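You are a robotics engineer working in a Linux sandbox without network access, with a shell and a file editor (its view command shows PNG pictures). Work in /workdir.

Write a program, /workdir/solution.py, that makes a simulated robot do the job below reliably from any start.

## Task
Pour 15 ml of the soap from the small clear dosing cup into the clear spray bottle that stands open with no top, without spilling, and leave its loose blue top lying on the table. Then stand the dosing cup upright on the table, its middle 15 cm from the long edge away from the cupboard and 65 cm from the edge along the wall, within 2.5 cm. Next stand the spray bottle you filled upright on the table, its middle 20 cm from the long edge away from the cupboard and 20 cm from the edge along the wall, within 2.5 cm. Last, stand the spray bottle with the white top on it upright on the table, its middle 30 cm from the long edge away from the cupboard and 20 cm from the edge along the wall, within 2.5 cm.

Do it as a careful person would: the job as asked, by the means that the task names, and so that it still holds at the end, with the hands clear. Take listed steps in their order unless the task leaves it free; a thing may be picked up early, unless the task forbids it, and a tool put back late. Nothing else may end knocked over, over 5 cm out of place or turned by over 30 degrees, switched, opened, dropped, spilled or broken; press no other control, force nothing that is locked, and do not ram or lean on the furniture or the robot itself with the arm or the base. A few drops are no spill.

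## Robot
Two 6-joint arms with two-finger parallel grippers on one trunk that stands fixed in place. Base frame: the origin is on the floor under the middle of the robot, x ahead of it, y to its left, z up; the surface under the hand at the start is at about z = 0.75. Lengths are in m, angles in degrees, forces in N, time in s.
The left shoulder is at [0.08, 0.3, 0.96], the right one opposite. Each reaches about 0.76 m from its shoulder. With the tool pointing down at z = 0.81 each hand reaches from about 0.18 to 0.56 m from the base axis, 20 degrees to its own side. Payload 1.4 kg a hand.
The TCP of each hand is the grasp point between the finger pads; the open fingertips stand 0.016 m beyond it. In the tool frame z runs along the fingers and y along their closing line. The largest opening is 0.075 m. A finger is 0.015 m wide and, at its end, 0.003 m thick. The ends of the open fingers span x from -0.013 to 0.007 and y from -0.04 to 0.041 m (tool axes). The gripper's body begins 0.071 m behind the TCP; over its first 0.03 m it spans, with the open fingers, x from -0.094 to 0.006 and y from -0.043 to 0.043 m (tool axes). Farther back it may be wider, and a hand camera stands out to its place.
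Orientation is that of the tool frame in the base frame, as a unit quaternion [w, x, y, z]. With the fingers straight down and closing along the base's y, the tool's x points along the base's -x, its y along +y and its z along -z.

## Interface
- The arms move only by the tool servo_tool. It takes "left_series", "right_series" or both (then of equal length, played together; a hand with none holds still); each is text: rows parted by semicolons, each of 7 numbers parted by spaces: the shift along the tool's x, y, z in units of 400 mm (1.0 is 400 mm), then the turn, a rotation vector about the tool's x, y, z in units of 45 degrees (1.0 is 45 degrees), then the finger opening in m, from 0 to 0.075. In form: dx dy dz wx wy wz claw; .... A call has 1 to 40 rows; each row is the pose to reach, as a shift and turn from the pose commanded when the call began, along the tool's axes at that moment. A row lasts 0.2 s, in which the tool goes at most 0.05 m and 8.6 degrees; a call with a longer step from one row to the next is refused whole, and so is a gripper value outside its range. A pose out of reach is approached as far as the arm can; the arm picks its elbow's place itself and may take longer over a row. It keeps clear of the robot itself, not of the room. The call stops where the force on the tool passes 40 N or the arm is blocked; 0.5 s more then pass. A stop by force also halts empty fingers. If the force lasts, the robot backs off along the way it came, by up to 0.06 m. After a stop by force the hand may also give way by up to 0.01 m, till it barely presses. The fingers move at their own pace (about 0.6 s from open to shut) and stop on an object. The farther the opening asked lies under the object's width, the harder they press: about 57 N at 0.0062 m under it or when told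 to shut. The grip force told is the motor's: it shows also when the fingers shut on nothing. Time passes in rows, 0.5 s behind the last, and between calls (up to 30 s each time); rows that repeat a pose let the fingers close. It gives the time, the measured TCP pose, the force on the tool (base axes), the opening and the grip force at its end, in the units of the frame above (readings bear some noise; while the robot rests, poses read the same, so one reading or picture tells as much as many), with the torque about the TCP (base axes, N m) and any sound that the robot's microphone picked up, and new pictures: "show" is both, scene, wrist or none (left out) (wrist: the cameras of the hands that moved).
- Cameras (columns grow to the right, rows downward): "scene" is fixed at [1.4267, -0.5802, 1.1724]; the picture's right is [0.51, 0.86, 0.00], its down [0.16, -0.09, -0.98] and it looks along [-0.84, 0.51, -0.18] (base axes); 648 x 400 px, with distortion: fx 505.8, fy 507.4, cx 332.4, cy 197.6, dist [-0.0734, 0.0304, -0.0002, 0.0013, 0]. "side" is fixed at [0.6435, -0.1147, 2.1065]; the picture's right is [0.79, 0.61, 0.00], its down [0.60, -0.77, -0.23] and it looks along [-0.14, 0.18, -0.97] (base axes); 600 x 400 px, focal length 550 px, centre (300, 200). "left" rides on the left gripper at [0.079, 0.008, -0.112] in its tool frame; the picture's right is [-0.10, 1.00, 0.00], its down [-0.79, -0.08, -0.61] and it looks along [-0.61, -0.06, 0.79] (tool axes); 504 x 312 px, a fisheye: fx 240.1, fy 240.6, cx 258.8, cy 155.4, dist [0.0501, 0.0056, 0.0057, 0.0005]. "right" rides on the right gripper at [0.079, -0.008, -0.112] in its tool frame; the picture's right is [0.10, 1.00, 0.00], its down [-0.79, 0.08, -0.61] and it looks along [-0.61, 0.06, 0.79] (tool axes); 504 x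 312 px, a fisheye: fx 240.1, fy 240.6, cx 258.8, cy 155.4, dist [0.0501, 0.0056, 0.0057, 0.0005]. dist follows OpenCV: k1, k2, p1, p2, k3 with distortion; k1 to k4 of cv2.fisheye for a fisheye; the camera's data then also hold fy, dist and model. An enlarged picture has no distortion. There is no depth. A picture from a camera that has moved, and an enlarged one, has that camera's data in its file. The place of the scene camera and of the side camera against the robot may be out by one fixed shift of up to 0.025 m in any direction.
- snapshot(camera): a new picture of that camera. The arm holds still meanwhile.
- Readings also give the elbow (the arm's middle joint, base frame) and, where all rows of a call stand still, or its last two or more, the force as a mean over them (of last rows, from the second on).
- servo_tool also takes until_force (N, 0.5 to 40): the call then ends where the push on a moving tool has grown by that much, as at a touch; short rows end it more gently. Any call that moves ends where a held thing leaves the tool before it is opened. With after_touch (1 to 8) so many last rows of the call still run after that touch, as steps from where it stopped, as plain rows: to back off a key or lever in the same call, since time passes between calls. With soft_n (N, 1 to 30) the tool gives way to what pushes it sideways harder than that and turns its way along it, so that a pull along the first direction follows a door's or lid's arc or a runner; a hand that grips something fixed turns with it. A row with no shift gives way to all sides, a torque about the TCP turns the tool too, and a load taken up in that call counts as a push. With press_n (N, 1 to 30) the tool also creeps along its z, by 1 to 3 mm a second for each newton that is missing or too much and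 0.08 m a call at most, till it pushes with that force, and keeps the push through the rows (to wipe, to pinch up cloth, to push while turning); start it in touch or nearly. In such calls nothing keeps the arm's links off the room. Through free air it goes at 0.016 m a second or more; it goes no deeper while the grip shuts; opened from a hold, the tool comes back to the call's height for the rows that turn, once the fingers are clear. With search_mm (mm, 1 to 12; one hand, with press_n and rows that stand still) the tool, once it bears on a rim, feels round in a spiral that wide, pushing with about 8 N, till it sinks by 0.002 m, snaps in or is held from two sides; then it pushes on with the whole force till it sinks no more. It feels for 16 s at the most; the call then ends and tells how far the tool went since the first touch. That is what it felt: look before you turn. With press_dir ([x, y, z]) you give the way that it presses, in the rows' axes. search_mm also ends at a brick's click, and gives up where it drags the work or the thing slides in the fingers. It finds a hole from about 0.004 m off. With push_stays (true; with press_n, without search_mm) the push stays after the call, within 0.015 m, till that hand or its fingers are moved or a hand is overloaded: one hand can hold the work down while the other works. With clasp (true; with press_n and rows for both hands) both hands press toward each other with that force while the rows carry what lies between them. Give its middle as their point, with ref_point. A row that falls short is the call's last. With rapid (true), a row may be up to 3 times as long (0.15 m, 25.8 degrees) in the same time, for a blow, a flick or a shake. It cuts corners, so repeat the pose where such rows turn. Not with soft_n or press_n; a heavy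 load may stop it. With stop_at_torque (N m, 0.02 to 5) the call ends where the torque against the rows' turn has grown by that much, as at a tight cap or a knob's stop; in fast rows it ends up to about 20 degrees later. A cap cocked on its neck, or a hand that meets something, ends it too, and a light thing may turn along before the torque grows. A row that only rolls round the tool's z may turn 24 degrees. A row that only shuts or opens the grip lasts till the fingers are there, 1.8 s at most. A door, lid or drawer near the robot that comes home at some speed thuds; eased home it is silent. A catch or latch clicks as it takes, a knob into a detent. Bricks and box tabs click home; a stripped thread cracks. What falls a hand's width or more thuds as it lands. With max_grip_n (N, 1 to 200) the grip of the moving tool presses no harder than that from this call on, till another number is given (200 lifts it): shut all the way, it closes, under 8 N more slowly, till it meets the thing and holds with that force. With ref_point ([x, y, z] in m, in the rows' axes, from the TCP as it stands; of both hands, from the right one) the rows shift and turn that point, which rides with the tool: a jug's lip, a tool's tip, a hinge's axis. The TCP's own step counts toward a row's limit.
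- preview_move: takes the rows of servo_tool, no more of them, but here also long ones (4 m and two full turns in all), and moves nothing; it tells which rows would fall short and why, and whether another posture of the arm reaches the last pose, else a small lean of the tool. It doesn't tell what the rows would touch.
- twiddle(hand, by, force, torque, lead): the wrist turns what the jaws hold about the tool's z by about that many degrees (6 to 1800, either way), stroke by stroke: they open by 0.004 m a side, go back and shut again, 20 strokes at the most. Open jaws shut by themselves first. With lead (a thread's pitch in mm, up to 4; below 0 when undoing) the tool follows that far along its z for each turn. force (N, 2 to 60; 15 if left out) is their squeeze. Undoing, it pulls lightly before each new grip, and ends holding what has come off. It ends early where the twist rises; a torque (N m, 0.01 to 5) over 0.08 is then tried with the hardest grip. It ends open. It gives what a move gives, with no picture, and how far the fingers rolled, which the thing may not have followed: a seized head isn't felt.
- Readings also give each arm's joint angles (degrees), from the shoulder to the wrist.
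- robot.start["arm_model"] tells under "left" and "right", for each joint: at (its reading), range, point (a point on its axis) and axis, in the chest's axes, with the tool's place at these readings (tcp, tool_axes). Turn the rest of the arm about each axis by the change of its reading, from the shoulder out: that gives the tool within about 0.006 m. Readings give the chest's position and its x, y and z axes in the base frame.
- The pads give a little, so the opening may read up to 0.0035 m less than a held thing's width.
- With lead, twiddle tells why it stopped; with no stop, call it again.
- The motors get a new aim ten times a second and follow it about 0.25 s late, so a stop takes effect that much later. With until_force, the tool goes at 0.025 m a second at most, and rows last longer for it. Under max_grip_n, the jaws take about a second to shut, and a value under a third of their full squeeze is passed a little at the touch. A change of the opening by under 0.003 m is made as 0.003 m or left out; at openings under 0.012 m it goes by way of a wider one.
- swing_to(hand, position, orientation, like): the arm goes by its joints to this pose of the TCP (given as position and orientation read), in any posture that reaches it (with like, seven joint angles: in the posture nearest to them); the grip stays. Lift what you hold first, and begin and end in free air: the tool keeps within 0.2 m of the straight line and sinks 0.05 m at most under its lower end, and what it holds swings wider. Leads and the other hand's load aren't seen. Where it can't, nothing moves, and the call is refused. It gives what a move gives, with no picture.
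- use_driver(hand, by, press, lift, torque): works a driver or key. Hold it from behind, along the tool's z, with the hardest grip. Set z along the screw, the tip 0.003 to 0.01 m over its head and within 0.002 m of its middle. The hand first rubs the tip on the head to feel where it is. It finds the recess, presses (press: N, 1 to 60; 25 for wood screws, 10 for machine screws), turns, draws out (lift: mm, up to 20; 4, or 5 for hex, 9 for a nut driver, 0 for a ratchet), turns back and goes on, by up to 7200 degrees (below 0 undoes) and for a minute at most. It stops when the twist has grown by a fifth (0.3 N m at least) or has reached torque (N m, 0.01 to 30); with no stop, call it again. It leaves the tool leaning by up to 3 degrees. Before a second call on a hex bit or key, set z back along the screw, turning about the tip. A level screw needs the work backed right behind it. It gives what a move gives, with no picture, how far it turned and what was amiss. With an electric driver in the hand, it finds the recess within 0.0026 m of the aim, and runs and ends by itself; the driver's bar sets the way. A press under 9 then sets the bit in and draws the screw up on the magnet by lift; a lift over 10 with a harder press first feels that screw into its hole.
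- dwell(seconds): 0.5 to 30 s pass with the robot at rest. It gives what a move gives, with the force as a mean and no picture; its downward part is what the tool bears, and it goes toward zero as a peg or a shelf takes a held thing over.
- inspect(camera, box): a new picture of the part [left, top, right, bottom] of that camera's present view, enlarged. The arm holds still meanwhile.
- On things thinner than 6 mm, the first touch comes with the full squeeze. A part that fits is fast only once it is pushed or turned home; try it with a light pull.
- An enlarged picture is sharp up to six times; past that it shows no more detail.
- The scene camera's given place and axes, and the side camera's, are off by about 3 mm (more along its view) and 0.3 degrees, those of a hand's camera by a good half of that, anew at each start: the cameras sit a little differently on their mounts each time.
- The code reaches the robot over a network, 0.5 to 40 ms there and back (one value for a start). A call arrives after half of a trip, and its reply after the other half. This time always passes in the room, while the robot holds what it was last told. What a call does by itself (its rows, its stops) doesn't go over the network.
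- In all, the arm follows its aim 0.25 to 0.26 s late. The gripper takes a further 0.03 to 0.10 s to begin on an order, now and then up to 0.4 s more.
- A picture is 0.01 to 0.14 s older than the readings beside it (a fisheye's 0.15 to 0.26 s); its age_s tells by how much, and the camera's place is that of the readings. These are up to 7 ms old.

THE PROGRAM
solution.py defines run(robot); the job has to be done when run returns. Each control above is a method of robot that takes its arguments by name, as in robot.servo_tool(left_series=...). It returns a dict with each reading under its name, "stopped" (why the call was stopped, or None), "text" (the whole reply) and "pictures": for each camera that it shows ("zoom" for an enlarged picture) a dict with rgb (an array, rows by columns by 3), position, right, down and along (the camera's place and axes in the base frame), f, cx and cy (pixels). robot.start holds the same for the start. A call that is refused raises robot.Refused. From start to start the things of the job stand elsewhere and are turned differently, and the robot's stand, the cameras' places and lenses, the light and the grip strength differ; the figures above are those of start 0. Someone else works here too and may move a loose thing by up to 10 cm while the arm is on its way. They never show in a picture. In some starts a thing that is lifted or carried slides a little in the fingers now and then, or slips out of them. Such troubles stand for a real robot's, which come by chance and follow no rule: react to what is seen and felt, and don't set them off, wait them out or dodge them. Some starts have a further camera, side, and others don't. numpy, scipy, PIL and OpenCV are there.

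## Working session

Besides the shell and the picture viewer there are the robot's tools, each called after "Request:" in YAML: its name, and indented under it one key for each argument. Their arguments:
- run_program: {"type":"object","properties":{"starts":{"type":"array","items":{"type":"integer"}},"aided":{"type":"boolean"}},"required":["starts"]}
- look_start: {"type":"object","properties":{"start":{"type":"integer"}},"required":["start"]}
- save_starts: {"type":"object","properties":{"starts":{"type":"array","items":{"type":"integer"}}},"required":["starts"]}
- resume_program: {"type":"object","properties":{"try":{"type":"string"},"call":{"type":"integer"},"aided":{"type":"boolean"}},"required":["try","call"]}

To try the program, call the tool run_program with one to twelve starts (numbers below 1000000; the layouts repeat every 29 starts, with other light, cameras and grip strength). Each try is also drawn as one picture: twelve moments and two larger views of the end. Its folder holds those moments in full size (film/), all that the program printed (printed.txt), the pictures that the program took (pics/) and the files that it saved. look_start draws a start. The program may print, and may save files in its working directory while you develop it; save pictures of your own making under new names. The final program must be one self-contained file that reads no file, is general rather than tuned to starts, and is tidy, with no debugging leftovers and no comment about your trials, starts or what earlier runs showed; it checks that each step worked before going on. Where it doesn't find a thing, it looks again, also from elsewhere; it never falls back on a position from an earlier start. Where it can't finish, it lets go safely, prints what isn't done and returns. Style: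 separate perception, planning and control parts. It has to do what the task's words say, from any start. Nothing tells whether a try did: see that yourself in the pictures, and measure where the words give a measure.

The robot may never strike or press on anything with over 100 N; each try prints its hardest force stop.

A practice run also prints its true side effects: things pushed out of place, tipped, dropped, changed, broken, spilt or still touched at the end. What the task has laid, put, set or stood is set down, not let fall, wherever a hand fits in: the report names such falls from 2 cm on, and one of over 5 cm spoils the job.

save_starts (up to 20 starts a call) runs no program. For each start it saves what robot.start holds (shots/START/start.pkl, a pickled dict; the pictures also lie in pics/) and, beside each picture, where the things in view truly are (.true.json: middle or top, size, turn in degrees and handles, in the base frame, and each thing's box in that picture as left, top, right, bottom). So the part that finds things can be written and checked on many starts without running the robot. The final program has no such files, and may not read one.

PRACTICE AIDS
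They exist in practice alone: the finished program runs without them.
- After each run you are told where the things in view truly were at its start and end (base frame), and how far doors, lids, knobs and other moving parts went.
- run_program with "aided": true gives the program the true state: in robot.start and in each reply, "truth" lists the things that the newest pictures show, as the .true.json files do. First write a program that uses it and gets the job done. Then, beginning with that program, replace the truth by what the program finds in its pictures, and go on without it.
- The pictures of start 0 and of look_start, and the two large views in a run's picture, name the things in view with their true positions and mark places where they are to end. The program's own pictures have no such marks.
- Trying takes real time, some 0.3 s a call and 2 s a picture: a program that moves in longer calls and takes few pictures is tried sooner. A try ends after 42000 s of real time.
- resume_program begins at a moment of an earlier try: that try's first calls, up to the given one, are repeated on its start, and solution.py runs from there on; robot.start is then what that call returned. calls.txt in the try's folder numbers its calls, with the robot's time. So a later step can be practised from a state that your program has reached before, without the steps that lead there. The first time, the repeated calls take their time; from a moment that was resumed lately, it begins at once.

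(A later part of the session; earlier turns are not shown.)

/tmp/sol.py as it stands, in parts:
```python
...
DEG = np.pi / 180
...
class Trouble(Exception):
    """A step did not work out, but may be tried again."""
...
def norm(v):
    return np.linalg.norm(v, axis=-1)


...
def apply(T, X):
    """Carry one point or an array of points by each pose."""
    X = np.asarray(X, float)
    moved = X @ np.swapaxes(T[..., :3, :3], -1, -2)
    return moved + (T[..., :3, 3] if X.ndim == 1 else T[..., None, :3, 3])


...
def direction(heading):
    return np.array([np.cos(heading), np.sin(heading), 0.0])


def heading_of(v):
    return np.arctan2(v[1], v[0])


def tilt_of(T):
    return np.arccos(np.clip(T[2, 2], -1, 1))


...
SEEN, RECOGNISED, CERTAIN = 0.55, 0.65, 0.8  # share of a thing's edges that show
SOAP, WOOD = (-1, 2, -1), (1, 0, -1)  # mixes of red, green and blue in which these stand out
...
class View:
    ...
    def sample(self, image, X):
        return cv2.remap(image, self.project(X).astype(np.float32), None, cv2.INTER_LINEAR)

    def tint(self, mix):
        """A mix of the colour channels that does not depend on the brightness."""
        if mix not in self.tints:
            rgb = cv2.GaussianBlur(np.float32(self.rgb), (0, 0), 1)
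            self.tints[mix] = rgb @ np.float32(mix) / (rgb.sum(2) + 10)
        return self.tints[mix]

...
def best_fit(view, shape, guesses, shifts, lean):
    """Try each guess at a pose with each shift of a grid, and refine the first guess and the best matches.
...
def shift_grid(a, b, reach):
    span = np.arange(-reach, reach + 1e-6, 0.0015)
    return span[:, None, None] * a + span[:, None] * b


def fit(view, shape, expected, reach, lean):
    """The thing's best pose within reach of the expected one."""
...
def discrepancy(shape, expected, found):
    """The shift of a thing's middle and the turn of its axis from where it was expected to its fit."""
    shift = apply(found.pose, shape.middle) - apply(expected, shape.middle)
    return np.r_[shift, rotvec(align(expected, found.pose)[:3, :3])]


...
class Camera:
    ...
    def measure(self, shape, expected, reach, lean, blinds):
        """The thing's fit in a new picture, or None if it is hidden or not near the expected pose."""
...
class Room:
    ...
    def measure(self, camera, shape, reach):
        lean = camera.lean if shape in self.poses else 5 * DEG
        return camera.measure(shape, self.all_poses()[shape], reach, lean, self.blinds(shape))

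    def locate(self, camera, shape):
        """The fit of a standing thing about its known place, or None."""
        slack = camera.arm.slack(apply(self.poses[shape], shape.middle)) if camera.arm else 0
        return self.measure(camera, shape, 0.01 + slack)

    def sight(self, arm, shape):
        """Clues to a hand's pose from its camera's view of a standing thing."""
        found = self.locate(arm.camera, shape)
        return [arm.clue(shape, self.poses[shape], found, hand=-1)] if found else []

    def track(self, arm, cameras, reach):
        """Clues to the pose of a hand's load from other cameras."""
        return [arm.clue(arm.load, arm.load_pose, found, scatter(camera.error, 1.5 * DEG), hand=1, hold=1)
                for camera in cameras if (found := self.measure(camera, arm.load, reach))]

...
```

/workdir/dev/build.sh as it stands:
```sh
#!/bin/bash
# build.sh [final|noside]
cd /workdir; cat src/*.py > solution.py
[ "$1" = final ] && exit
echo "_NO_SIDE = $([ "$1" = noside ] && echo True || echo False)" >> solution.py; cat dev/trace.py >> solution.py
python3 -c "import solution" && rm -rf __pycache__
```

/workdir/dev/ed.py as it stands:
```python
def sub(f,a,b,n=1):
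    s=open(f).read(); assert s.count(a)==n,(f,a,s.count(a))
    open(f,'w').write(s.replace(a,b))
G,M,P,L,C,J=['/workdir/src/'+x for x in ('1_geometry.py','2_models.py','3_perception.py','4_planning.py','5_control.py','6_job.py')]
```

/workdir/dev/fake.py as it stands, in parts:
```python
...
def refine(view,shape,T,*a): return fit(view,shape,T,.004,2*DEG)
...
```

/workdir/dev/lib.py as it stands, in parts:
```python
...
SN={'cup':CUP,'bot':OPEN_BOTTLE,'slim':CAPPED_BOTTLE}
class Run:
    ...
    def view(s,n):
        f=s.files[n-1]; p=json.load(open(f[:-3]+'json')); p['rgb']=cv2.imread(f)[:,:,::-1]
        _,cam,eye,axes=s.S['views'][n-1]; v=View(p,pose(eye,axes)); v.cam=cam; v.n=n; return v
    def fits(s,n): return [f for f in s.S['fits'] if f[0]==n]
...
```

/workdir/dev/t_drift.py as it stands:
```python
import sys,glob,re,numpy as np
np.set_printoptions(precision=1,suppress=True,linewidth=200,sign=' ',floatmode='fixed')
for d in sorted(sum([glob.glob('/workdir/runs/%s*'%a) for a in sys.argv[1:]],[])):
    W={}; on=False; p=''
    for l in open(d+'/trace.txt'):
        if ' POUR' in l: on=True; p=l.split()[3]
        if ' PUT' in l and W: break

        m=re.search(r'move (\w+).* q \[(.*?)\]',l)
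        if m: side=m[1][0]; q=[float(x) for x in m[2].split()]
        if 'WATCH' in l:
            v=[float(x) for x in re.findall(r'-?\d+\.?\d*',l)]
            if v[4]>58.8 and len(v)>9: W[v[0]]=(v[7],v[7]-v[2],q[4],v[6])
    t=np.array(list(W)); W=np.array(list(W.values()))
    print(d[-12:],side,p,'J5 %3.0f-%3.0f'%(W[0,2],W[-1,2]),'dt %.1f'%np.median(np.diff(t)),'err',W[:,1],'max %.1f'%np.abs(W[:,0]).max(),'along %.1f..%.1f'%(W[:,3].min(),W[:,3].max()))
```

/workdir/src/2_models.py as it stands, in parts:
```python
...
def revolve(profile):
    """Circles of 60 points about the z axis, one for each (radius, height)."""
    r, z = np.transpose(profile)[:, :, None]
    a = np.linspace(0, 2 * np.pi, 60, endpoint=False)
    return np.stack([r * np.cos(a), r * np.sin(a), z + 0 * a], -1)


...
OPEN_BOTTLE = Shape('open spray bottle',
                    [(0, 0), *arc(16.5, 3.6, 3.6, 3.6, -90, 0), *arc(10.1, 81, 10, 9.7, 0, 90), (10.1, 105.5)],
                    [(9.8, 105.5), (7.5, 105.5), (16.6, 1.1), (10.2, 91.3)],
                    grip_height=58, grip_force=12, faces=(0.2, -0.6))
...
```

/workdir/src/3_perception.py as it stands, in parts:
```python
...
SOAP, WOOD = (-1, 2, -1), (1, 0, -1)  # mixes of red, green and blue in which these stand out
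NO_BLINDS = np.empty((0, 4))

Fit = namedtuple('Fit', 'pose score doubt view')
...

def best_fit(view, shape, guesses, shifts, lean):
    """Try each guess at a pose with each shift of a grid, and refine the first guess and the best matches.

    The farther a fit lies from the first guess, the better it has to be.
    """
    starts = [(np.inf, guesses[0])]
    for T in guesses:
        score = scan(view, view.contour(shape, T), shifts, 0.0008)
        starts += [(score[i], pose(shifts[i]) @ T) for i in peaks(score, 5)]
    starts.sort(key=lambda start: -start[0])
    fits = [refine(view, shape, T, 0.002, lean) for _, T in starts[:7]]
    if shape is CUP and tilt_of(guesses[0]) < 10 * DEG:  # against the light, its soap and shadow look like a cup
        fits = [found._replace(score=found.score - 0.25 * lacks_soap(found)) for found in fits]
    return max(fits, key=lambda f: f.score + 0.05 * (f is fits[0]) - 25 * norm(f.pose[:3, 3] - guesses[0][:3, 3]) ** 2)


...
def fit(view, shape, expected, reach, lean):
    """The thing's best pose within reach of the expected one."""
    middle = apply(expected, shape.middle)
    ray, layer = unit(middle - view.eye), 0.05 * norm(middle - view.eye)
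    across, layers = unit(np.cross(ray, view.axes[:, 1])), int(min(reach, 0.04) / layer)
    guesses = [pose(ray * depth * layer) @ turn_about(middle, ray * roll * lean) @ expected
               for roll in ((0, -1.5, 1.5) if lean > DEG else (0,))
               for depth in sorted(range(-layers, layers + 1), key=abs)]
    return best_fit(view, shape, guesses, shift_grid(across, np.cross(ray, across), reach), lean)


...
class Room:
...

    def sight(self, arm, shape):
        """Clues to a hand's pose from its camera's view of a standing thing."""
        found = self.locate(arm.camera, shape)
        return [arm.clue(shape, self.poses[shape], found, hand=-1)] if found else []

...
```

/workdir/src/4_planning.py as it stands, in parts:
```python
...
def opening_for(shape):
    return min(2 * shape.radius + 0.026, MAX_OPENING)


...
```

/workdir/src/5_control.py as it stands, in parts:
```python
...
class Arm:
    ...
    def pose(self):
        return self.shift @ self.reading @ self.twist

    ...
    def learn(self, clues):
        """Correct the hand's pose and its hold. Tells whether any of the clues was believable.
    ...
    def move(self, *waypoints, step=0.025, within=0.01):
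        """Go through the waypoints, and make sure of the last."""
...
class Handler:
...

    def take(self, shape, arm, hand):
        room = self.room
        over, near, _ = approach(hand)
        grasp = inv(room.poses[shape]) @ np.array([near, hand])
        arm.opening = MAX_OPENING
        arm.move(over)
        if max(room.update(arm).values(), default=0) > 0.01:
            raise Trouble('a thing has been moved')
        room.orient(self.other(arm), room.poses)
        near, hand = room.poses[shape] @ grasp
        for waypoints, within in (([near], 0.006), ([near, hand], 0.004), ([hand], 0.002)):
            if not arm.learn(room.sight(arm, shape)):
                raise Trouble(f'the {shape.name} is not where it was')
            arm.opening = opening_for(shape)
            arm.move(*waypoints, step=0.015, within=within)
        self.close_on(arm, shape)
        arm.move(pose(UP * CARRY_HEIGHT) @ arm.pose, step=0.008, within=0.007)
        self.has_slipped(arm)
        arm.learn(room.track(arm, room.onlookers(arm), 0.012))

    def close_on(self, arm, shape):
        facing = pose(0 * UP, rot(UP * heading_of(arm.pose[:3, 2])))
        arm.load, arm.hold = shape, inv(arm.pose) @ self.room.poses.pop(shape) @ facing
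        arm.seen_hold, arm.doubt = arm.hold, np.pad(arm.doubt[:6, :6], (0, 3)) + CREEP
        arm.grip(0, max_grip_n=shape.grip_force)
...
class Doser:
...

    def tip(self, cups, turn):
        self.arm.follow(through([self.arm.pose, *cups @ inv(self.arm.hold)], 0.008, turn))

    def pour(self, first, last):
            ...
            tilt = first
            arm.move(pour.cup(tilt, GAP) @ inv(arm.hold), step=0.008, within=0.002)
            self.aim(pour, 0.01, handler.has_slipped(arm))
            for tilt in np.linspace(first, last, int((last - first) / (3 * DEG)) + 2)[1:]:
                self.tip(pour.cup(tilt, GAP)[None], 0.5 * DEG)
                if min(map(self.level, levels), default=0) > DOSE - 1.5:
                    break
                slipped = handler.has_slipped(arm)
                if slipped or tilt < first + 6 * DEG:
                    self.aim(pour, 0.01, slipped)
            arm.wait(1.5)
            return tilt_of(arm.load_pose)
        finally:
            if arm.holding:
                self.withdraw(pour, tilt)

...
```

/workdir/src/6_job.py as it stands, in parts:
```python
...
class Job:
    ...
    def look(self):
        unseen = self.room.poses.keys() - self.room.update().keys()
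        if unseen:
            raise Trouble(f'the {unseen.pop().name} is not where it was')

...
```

```bash
cd /workdir/dev; cp -r ../src src_029; python3 - <<'E'
from ed import *
sub(P,'''NO_BLINDS = np.empty((0, 4))
''','''DRIFT = 0.002  # a thing that is no farther off than this needs no search
NO_BLINDS = np.empty((0, 4))
''')
sub(P,"refine(view, shape, T, 0.002, lean) for","refine(view, shape, T, DRIFT, lean) for")
sub(P,'''within reach of the expected one."""
''','''within reach of the expected one."""
    if reach <= DRIFT:
        return refine(view, shape, expected, reach, lean)
''')
sub(P,'''    def sight(self, arm, shape):''','''    def sight(self, arm, shape, reach=None):''')
sub(P,"found = self.locate(arm.camera, shape)\n","found = self.measure(arm.camera, shape, reach) if reach else self.locate(arm.camera, shape)\n")
sub(C,'''    def tip(self, cups, turn):''','''    def steer(self):
        """Correct the cup's drift by a quick look. Tells whether that did."""
        arm, room = self.arm, self.room
        return arm.learn(room.track(arm, self.gauges, DRIFT) + room.sight(arm, OPEN_BOTTLE, DRIFT))

    def tip(self, cups, turn):''')
sub(C,"if slipped or tilt < first + 6 * DEG:","if slipped or tilt < first + 6 * DEG or not self.steer():")
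E
python3 - <<'E'
from lib import *
import lib
r=Run('029_start327')
_r=lib.refine
def rf(v,s,T,*a):
    F=_r(v,s,T,*a); h=heading_of(v.eye-F.pose[:3,3])
    g=lambda X: np.median(v.sample(v.tint(SOAP),X))
    print('  ',(T-f[3])[:3,3]*1e3,(F.pose-f[3])[:3,3]*1e3,'%.2f tilt %.1f in %.3f out %.3f'%(F.score,tilt_of(F.pose)/DEG,g(apply(F.pose, revolve([(0.014, 0.002)]))),g(F.pose[:3,3]+np.array([[0.026*direction(h+a) for a in np.linspace(-.6,.6,9)]]))));return F
lib.refine=rf
for n in (36,37,38,75,76):
    f=r.fits(n)[0]; v=r.view(n); v.blinds=f[10]; print(n); fit(v,SN[f[2]],f[3],f[4],f[5])
E
```

```text
36
   [0. 0. 0.] [-3.56  2.86  6.69] 0.14 tilt 0.1 in 0.010 out 0.012
   [-15.02 -21.27  -0.66] [-14.23 -21.14  -0.64] 0.65 tilt 2.0 in 0.095 out 0.008
   [  0.81 -33.47 -22.06] [ -6.61 -27.64 -11.81] 0.54 tilt 3.3 in 0.095 out 0.011
   [-14.26 -20.06  -0.71] [-13.97 -20.57  -0.57] 0.64 tilt 0.8 in 0.094 out 0.010
   [ -6.75 -25.27 -34.58] [ 12.05 -39.23 -59.03] 0.80 tilt 3.5 in 0.032 out 0.007
   [-23.39 -15.76   9.99] [-14.31 -21.07  -0.52] 0.65 tilt 2.0 in 0.095 out 0.008
   [ -6.66 -26.77 -11.32] [-12.78 -22.31  -2.73] 0.64 tilt 2.1 in 0.095 out 0.009
37
   [0. 0. 0.] [-0.93 -4.83  1.83] 0.63 tilt 1.2 in 0.094 out 0.019
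   [  8.36  -8.99 -27.63] [ 19.95 -19.66 -32.08] 0.70 tilt 1.4 in 0.002 out -0.004
   [  4.7  -10.47  -1.93] [-1.03 -4.75  1.89] 0.63 tilt 1.2 in 0.094 out 0.019
   [  2.75  -6.13 -14.66] [  8.54 -11.41 -13.81] 0.50 tilt 1.1 in 0.076 out -0.006
   [-9.41  0.61  7.01] [-10.16   2.28   8.25] 0.74 tilt 1.8 in 0.097 out 0.041
   [ 5.72 -9.   -1.86] [ 1.82 -6.1   0.02] 0.64 tilt 3.3 in 0.097 out 0.023
   [ 14.27 -24.26  14.71] [  1.31 -13.07  18.28] 0.78 tilt 5.4 in 0.068 out 0.083
38
   [0. 0. 0.] [10.1  -9.31 -4.87] 0.66 tilt 0.3 in 0.050 out 0.089
   [10.71 -7.98 -4.13] [10.1  -9.31 -4.87] 0.66 tilt 0.3 in 0.050 out 0.089
   [-11.22   9.43  -4.52] [-11.04   9.56  -4.75] 0.63 tilt 0.2 in 0.068 out 0.078
   [  8.12 -11.64  -4.48] [10.1  -9.31 -4.87] 0.66 tilt 0.3 in 0.050 out 0.089
   [ -0.66   3.7  -18.37] [ -6.25   7.79 -14.59] 0.73 tilt 4.3 in 0.096 out 0.054
   [ -6.06   7.15 -14.43] [ -6.58   8.   -14.25] 0.73 tilt 4.2 in 0.097 out 0.056
   [ -6.26   6.85 -14.38] [ -7.08   7.2  -14.36] 0.65 tilt 1.1 in 0.094 out 0.051
75
   [0. 0. 0.] [-0.5  -5.03  0.48] 0.65 tilt 2.2 in 0.094 out 0.032
   [  7.75  -8.37 -29.18] [ 21.32 -20.65 -34.49] 0.68 tilt 1.4 in 0.003 out -0.004
   [-9.39  0.44  6.94] [-9.72  1.36  6.52] 0.80 tilt 1.2 in 0.094 out 0.033
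   [  4.27 -10.09  -3.51] [ 0.57 -5.89 -0.41] 0.65 tilt 1.5 in 0.094 out 0.027
   [  7.02 -17.51  16.17] [  3.94 -14.52  16.38] 0.69 tilt 0.9 in 0.068 out 0.087
   [ 5.28 -8.61 -3.44] [ 0.68 -5.38 -0.39] 0.64 tilt 3.1 in 0.094 out 0.026
   [  2.25  -5.67 -16.19] [  9.52 -12.11 -15.63] 0.47 tilt 0.9 in 0.073 out -0.002
76
   [0. 0. 0.] [ 0.71 -3.86  0.22] 0.69 tilt 1.7 in 0.072 out 0.075
   [  8.7  -10.95  -4.8 ] [ 5.78 -7.5  -4.43] 0.74 tilt 0.5 in 0.081 out 0.107
   [  3.37  -4.53 -12.68] [  9.18 -10.24 -13.64] 0.64 tilt 2.3 in 0.086 out 0.034
   [ 9.68 -9.22 -6.21] [ 6.16 -7.34 -4.64] 0.72 tilt 1.5 in 0.082 out 0.098
   [ -1.5    0.85 -13.14] [  9.18 -10.24 -13.64] 0.64 tilt 2.3 in 0.086 out 0.034
   [ 3.92 -5.77 -3.78] [ 5.78 -7.5  -4.43] 0.74 tilt 0.5 in 0.081 out 0.107
   [ -6.28   6.02 -12.12] [  9.18 -10.25 -13.66] 0.64 tilt 2.4 in 0.086 out 0.034
```

```bash
cd /workdir/dev; python3 - <<'E'
from ed import *
sub(P,"def best_fit(view, shape, guesses, shifts, lean):","def best_fit(view, shape, guesses, shifts, lean, likely=0.06):")
sub(P,"    The farther a fit lies from the first guess, the better it has to be.","    The farther a fit lies from the first guess, measured by the likely distance, the better it has to be.")
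sub(P,'''    return max(fits, key=lambda f: f.score + 0.05 * (f is fits[0]) - 25 * norm(f.pose[:3, 3] - guesses[0][:3, 3]) ** 2)
''','''
    def merit(found):
        shift, turn = norm(discrepancy(shape, guesses[0], found).reshape(2, 3))
        return found.score + 0.05 * (found is fits[0]) - 0.1 * (shift ** 2 + (turn / 8) ** 2) / likely ** 2

    return max(fits, key=merit)
''')
sub(P,'''    return best_fit(view, shape, guesses, shift_grid(across, np.cross(ray, across), reach), lean)''','''    shifts = shift_grid(across, np.cross(ray, across), reach)
    return best_fit(view, shape, guesses, shifts, lean, min(0.8 * reach + 0.4 * layer, 0.06))''')
E
cat > t_reg.py <<'E'
"""refit the recorded fits with the present code and list those that change"""
from lib import *
n=0; out=[]
for d in sorted(sum([glob.glob('/workdir/runs/%s*'%a) for a in sys.argv[2:]],[])):
    r=Run(d.split('/')[-1])
    for f in r.S['fits']:
        if f[4]==.02 and f[5]==DEG or f[1] not in sys.argv[1]: continue
        dd=norm(f[6][:3,3]-f[3][:3,3])
        if dd<.004: continue
        v=r.view(f[0]); v.eye,v.axes,v.blinds=f[8],f[9],f[10]; F=fit(v,SN[f[2]],f[3],f[4],f[5]); n+=1
        if norm(F.pose[:3,3]-f[6][:3,3])>.003 and max(F.score,f[7])>SEEN:
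            print(d[-12:],f[0],f[1],f[2],'reach %.0f'%(f[4]*1e3),'old %.2f'%f[7],np.round((f[6]-f[3])[:3,3]*1e3),'new %.2f'%F.score,np.round((F.pose-f[3])[:3,3]*1e3),flush=True); out.append((d[-12:],f[0],f[2],f[6],F.pose))
print(n,'fits'); pickle.dump(out,open('/tmp/reg_%s.pkl'%sys.argv[1],'wb'))
E
(python3 t_reg.py left 029 > /tmp/l.txt &  python3 t_reg.py right 029 > /tmp/r.txt; wait); cat /tmp/l.txt /tmp/r.txt
```

```text
029_start327 37 left cup reach 29 old 0.78 [  1. -13.  18.] new 0.74 [-10.   2.   8.]
029_start327 38 left cup reach 19 old 0.73 [ -7.   8. -14.] new 0.66 [10. -9. -5.]
029_start329 75 left cup reach 10 old 0.58 [ 9.  6. 10.] new 0.51 [ 2. -1.  1.]
029_start332 44 left cup reach 12 old 0.77 [ 17. -21.  -8.] new 0.72 [  5. -10.  -3.]
029_start333 66 left cup reach 10 old 0.60 [-14.  15.   5.] new 0.50 [11. -8.  1.]
029_start335 44 left cup reach 12 old 0.73 [ 16. -20.  -8.] new 0.70 [ 3. -7. -2.]
029_start336 44 left cup reach 12 old 0.71 [ 19. -22. -10.] new 0.71 [ 10. -13.  -6.]
029_start336 71 left cup reach 10 old 0.73 [ 22. -20.  -4.] new 0.64 [-0.  2.  2.]
029_start337 45 left cup reach 12 old 0.70 [ 21. -40. -13.] new 0.48 [2. 6. 2.]
029_start337 80 left cup reach 10 old 0.69 [ 29. -25.  -9.] new 0.54 [-3.  3. 13.]
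029_start339 59 left cup reach 35 old 0.78 [34. -9. 12.] new 0.76 [29. -3. 14.]
029_start339 134 left bot reach 35 old 0.61 [-4. -5.  8.] new 0.66 [-8. -2. -3.]
150 fits
029_start327 106 right cup reach 10 old 0.83 [ 9. 15. -3.] new 0.82 [ 4.  5. -0.]
029_start327 120 right cup reach 10 old 0.79 [11. 19. -4.] new 0.78 [ 7. 12. -2.]
029_start329 141 right bot reach 12 old 0.73 [ 16.  18. -10.] new 0.71 [11.  9.  7.]
029_start339 144 right bot reach 30 old 0.66 [ 6. -1. 14.] new 0.60 [ 5. -1. -1.]
029_start339 226 right slim reach 30 old 0.77 [ 8. 12. -1.] new 0.71 [5. 9. 1.]
029_start340 62 right cup reach 12 old 0.77 [14. 18. -5.] new 0.76 [ 9. 12. -3.]
029_start340 67 right cup reach 10 old 0.56 [12. 14. -1.] new 0.55 [6. 6. 1.]
178 fits
```

```bash
cd /workdir/dev; python3 - <<'E'
from ed import *
sub(C,'''        for waypoints, within in (([near], 0.006), ([near, hand], 0.004), ([hand], 0.002)):
            if not arm.learn(room.sight(arm, shape)):
                raise Trouble(f'the {shape.name} is not where it was')
            arm.opening = opening_for(shape)
            arm.move(*waypoints, step=0.015, within=within)
''','''        arm.opening = opening_for(shape)
        self.take_bearings(arm, shape)
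        for _ in range(3):
            arm.move(near, step=0.015, within=0.006)
            self.take_bearings(arm, shape)
            if norm(arm.pose[:3, 3] - near[:3, 3]) < 0.01:
                break
        arm.move(near, hand, step=0.015, within=0.004)
        self.take_bearings(arm, shape)
        arm.move(hand, step=0.015, within=0.002)
''')
sub(C,'''    def take(self, shape, arm, hand):''','''    def take_bearings(self, arm, shape):
        if not arm.learn(self.room.sight(arm, shape)):
            raise Trouble(f'the {shape.name} is not where it was')

    def take(self, shape, arm, hand):''')
E
cd ..; python3 dev/fake.py 0 20 22; dev/build.sh noside
```

```text
 0 Done.  t 124 pics 202 cpu 3 ml 13.6 spill 0.0 [0. 0. 0.] gap 6 spra t106 (0.31, 'move the spray bottle with the white top') dosi z0 open z0 spra z0
20 Done.  t 133 pics 201 cpu 3 ml 13.6 spill 0.0 [1. 0. 0.] gap 6 open t99 (0.4, 'carry the spray bottle with the white top') dosi z0 open z0 spra z0
22 Done.  t 159 pics 225 cpu 5 ml 13.6 spill 0.0 [0. 0. 0.] gap 6 spra t152 (0.3, 'move the spray bottle with the white top') open z0 dosi z0 open z0 spra z0
```

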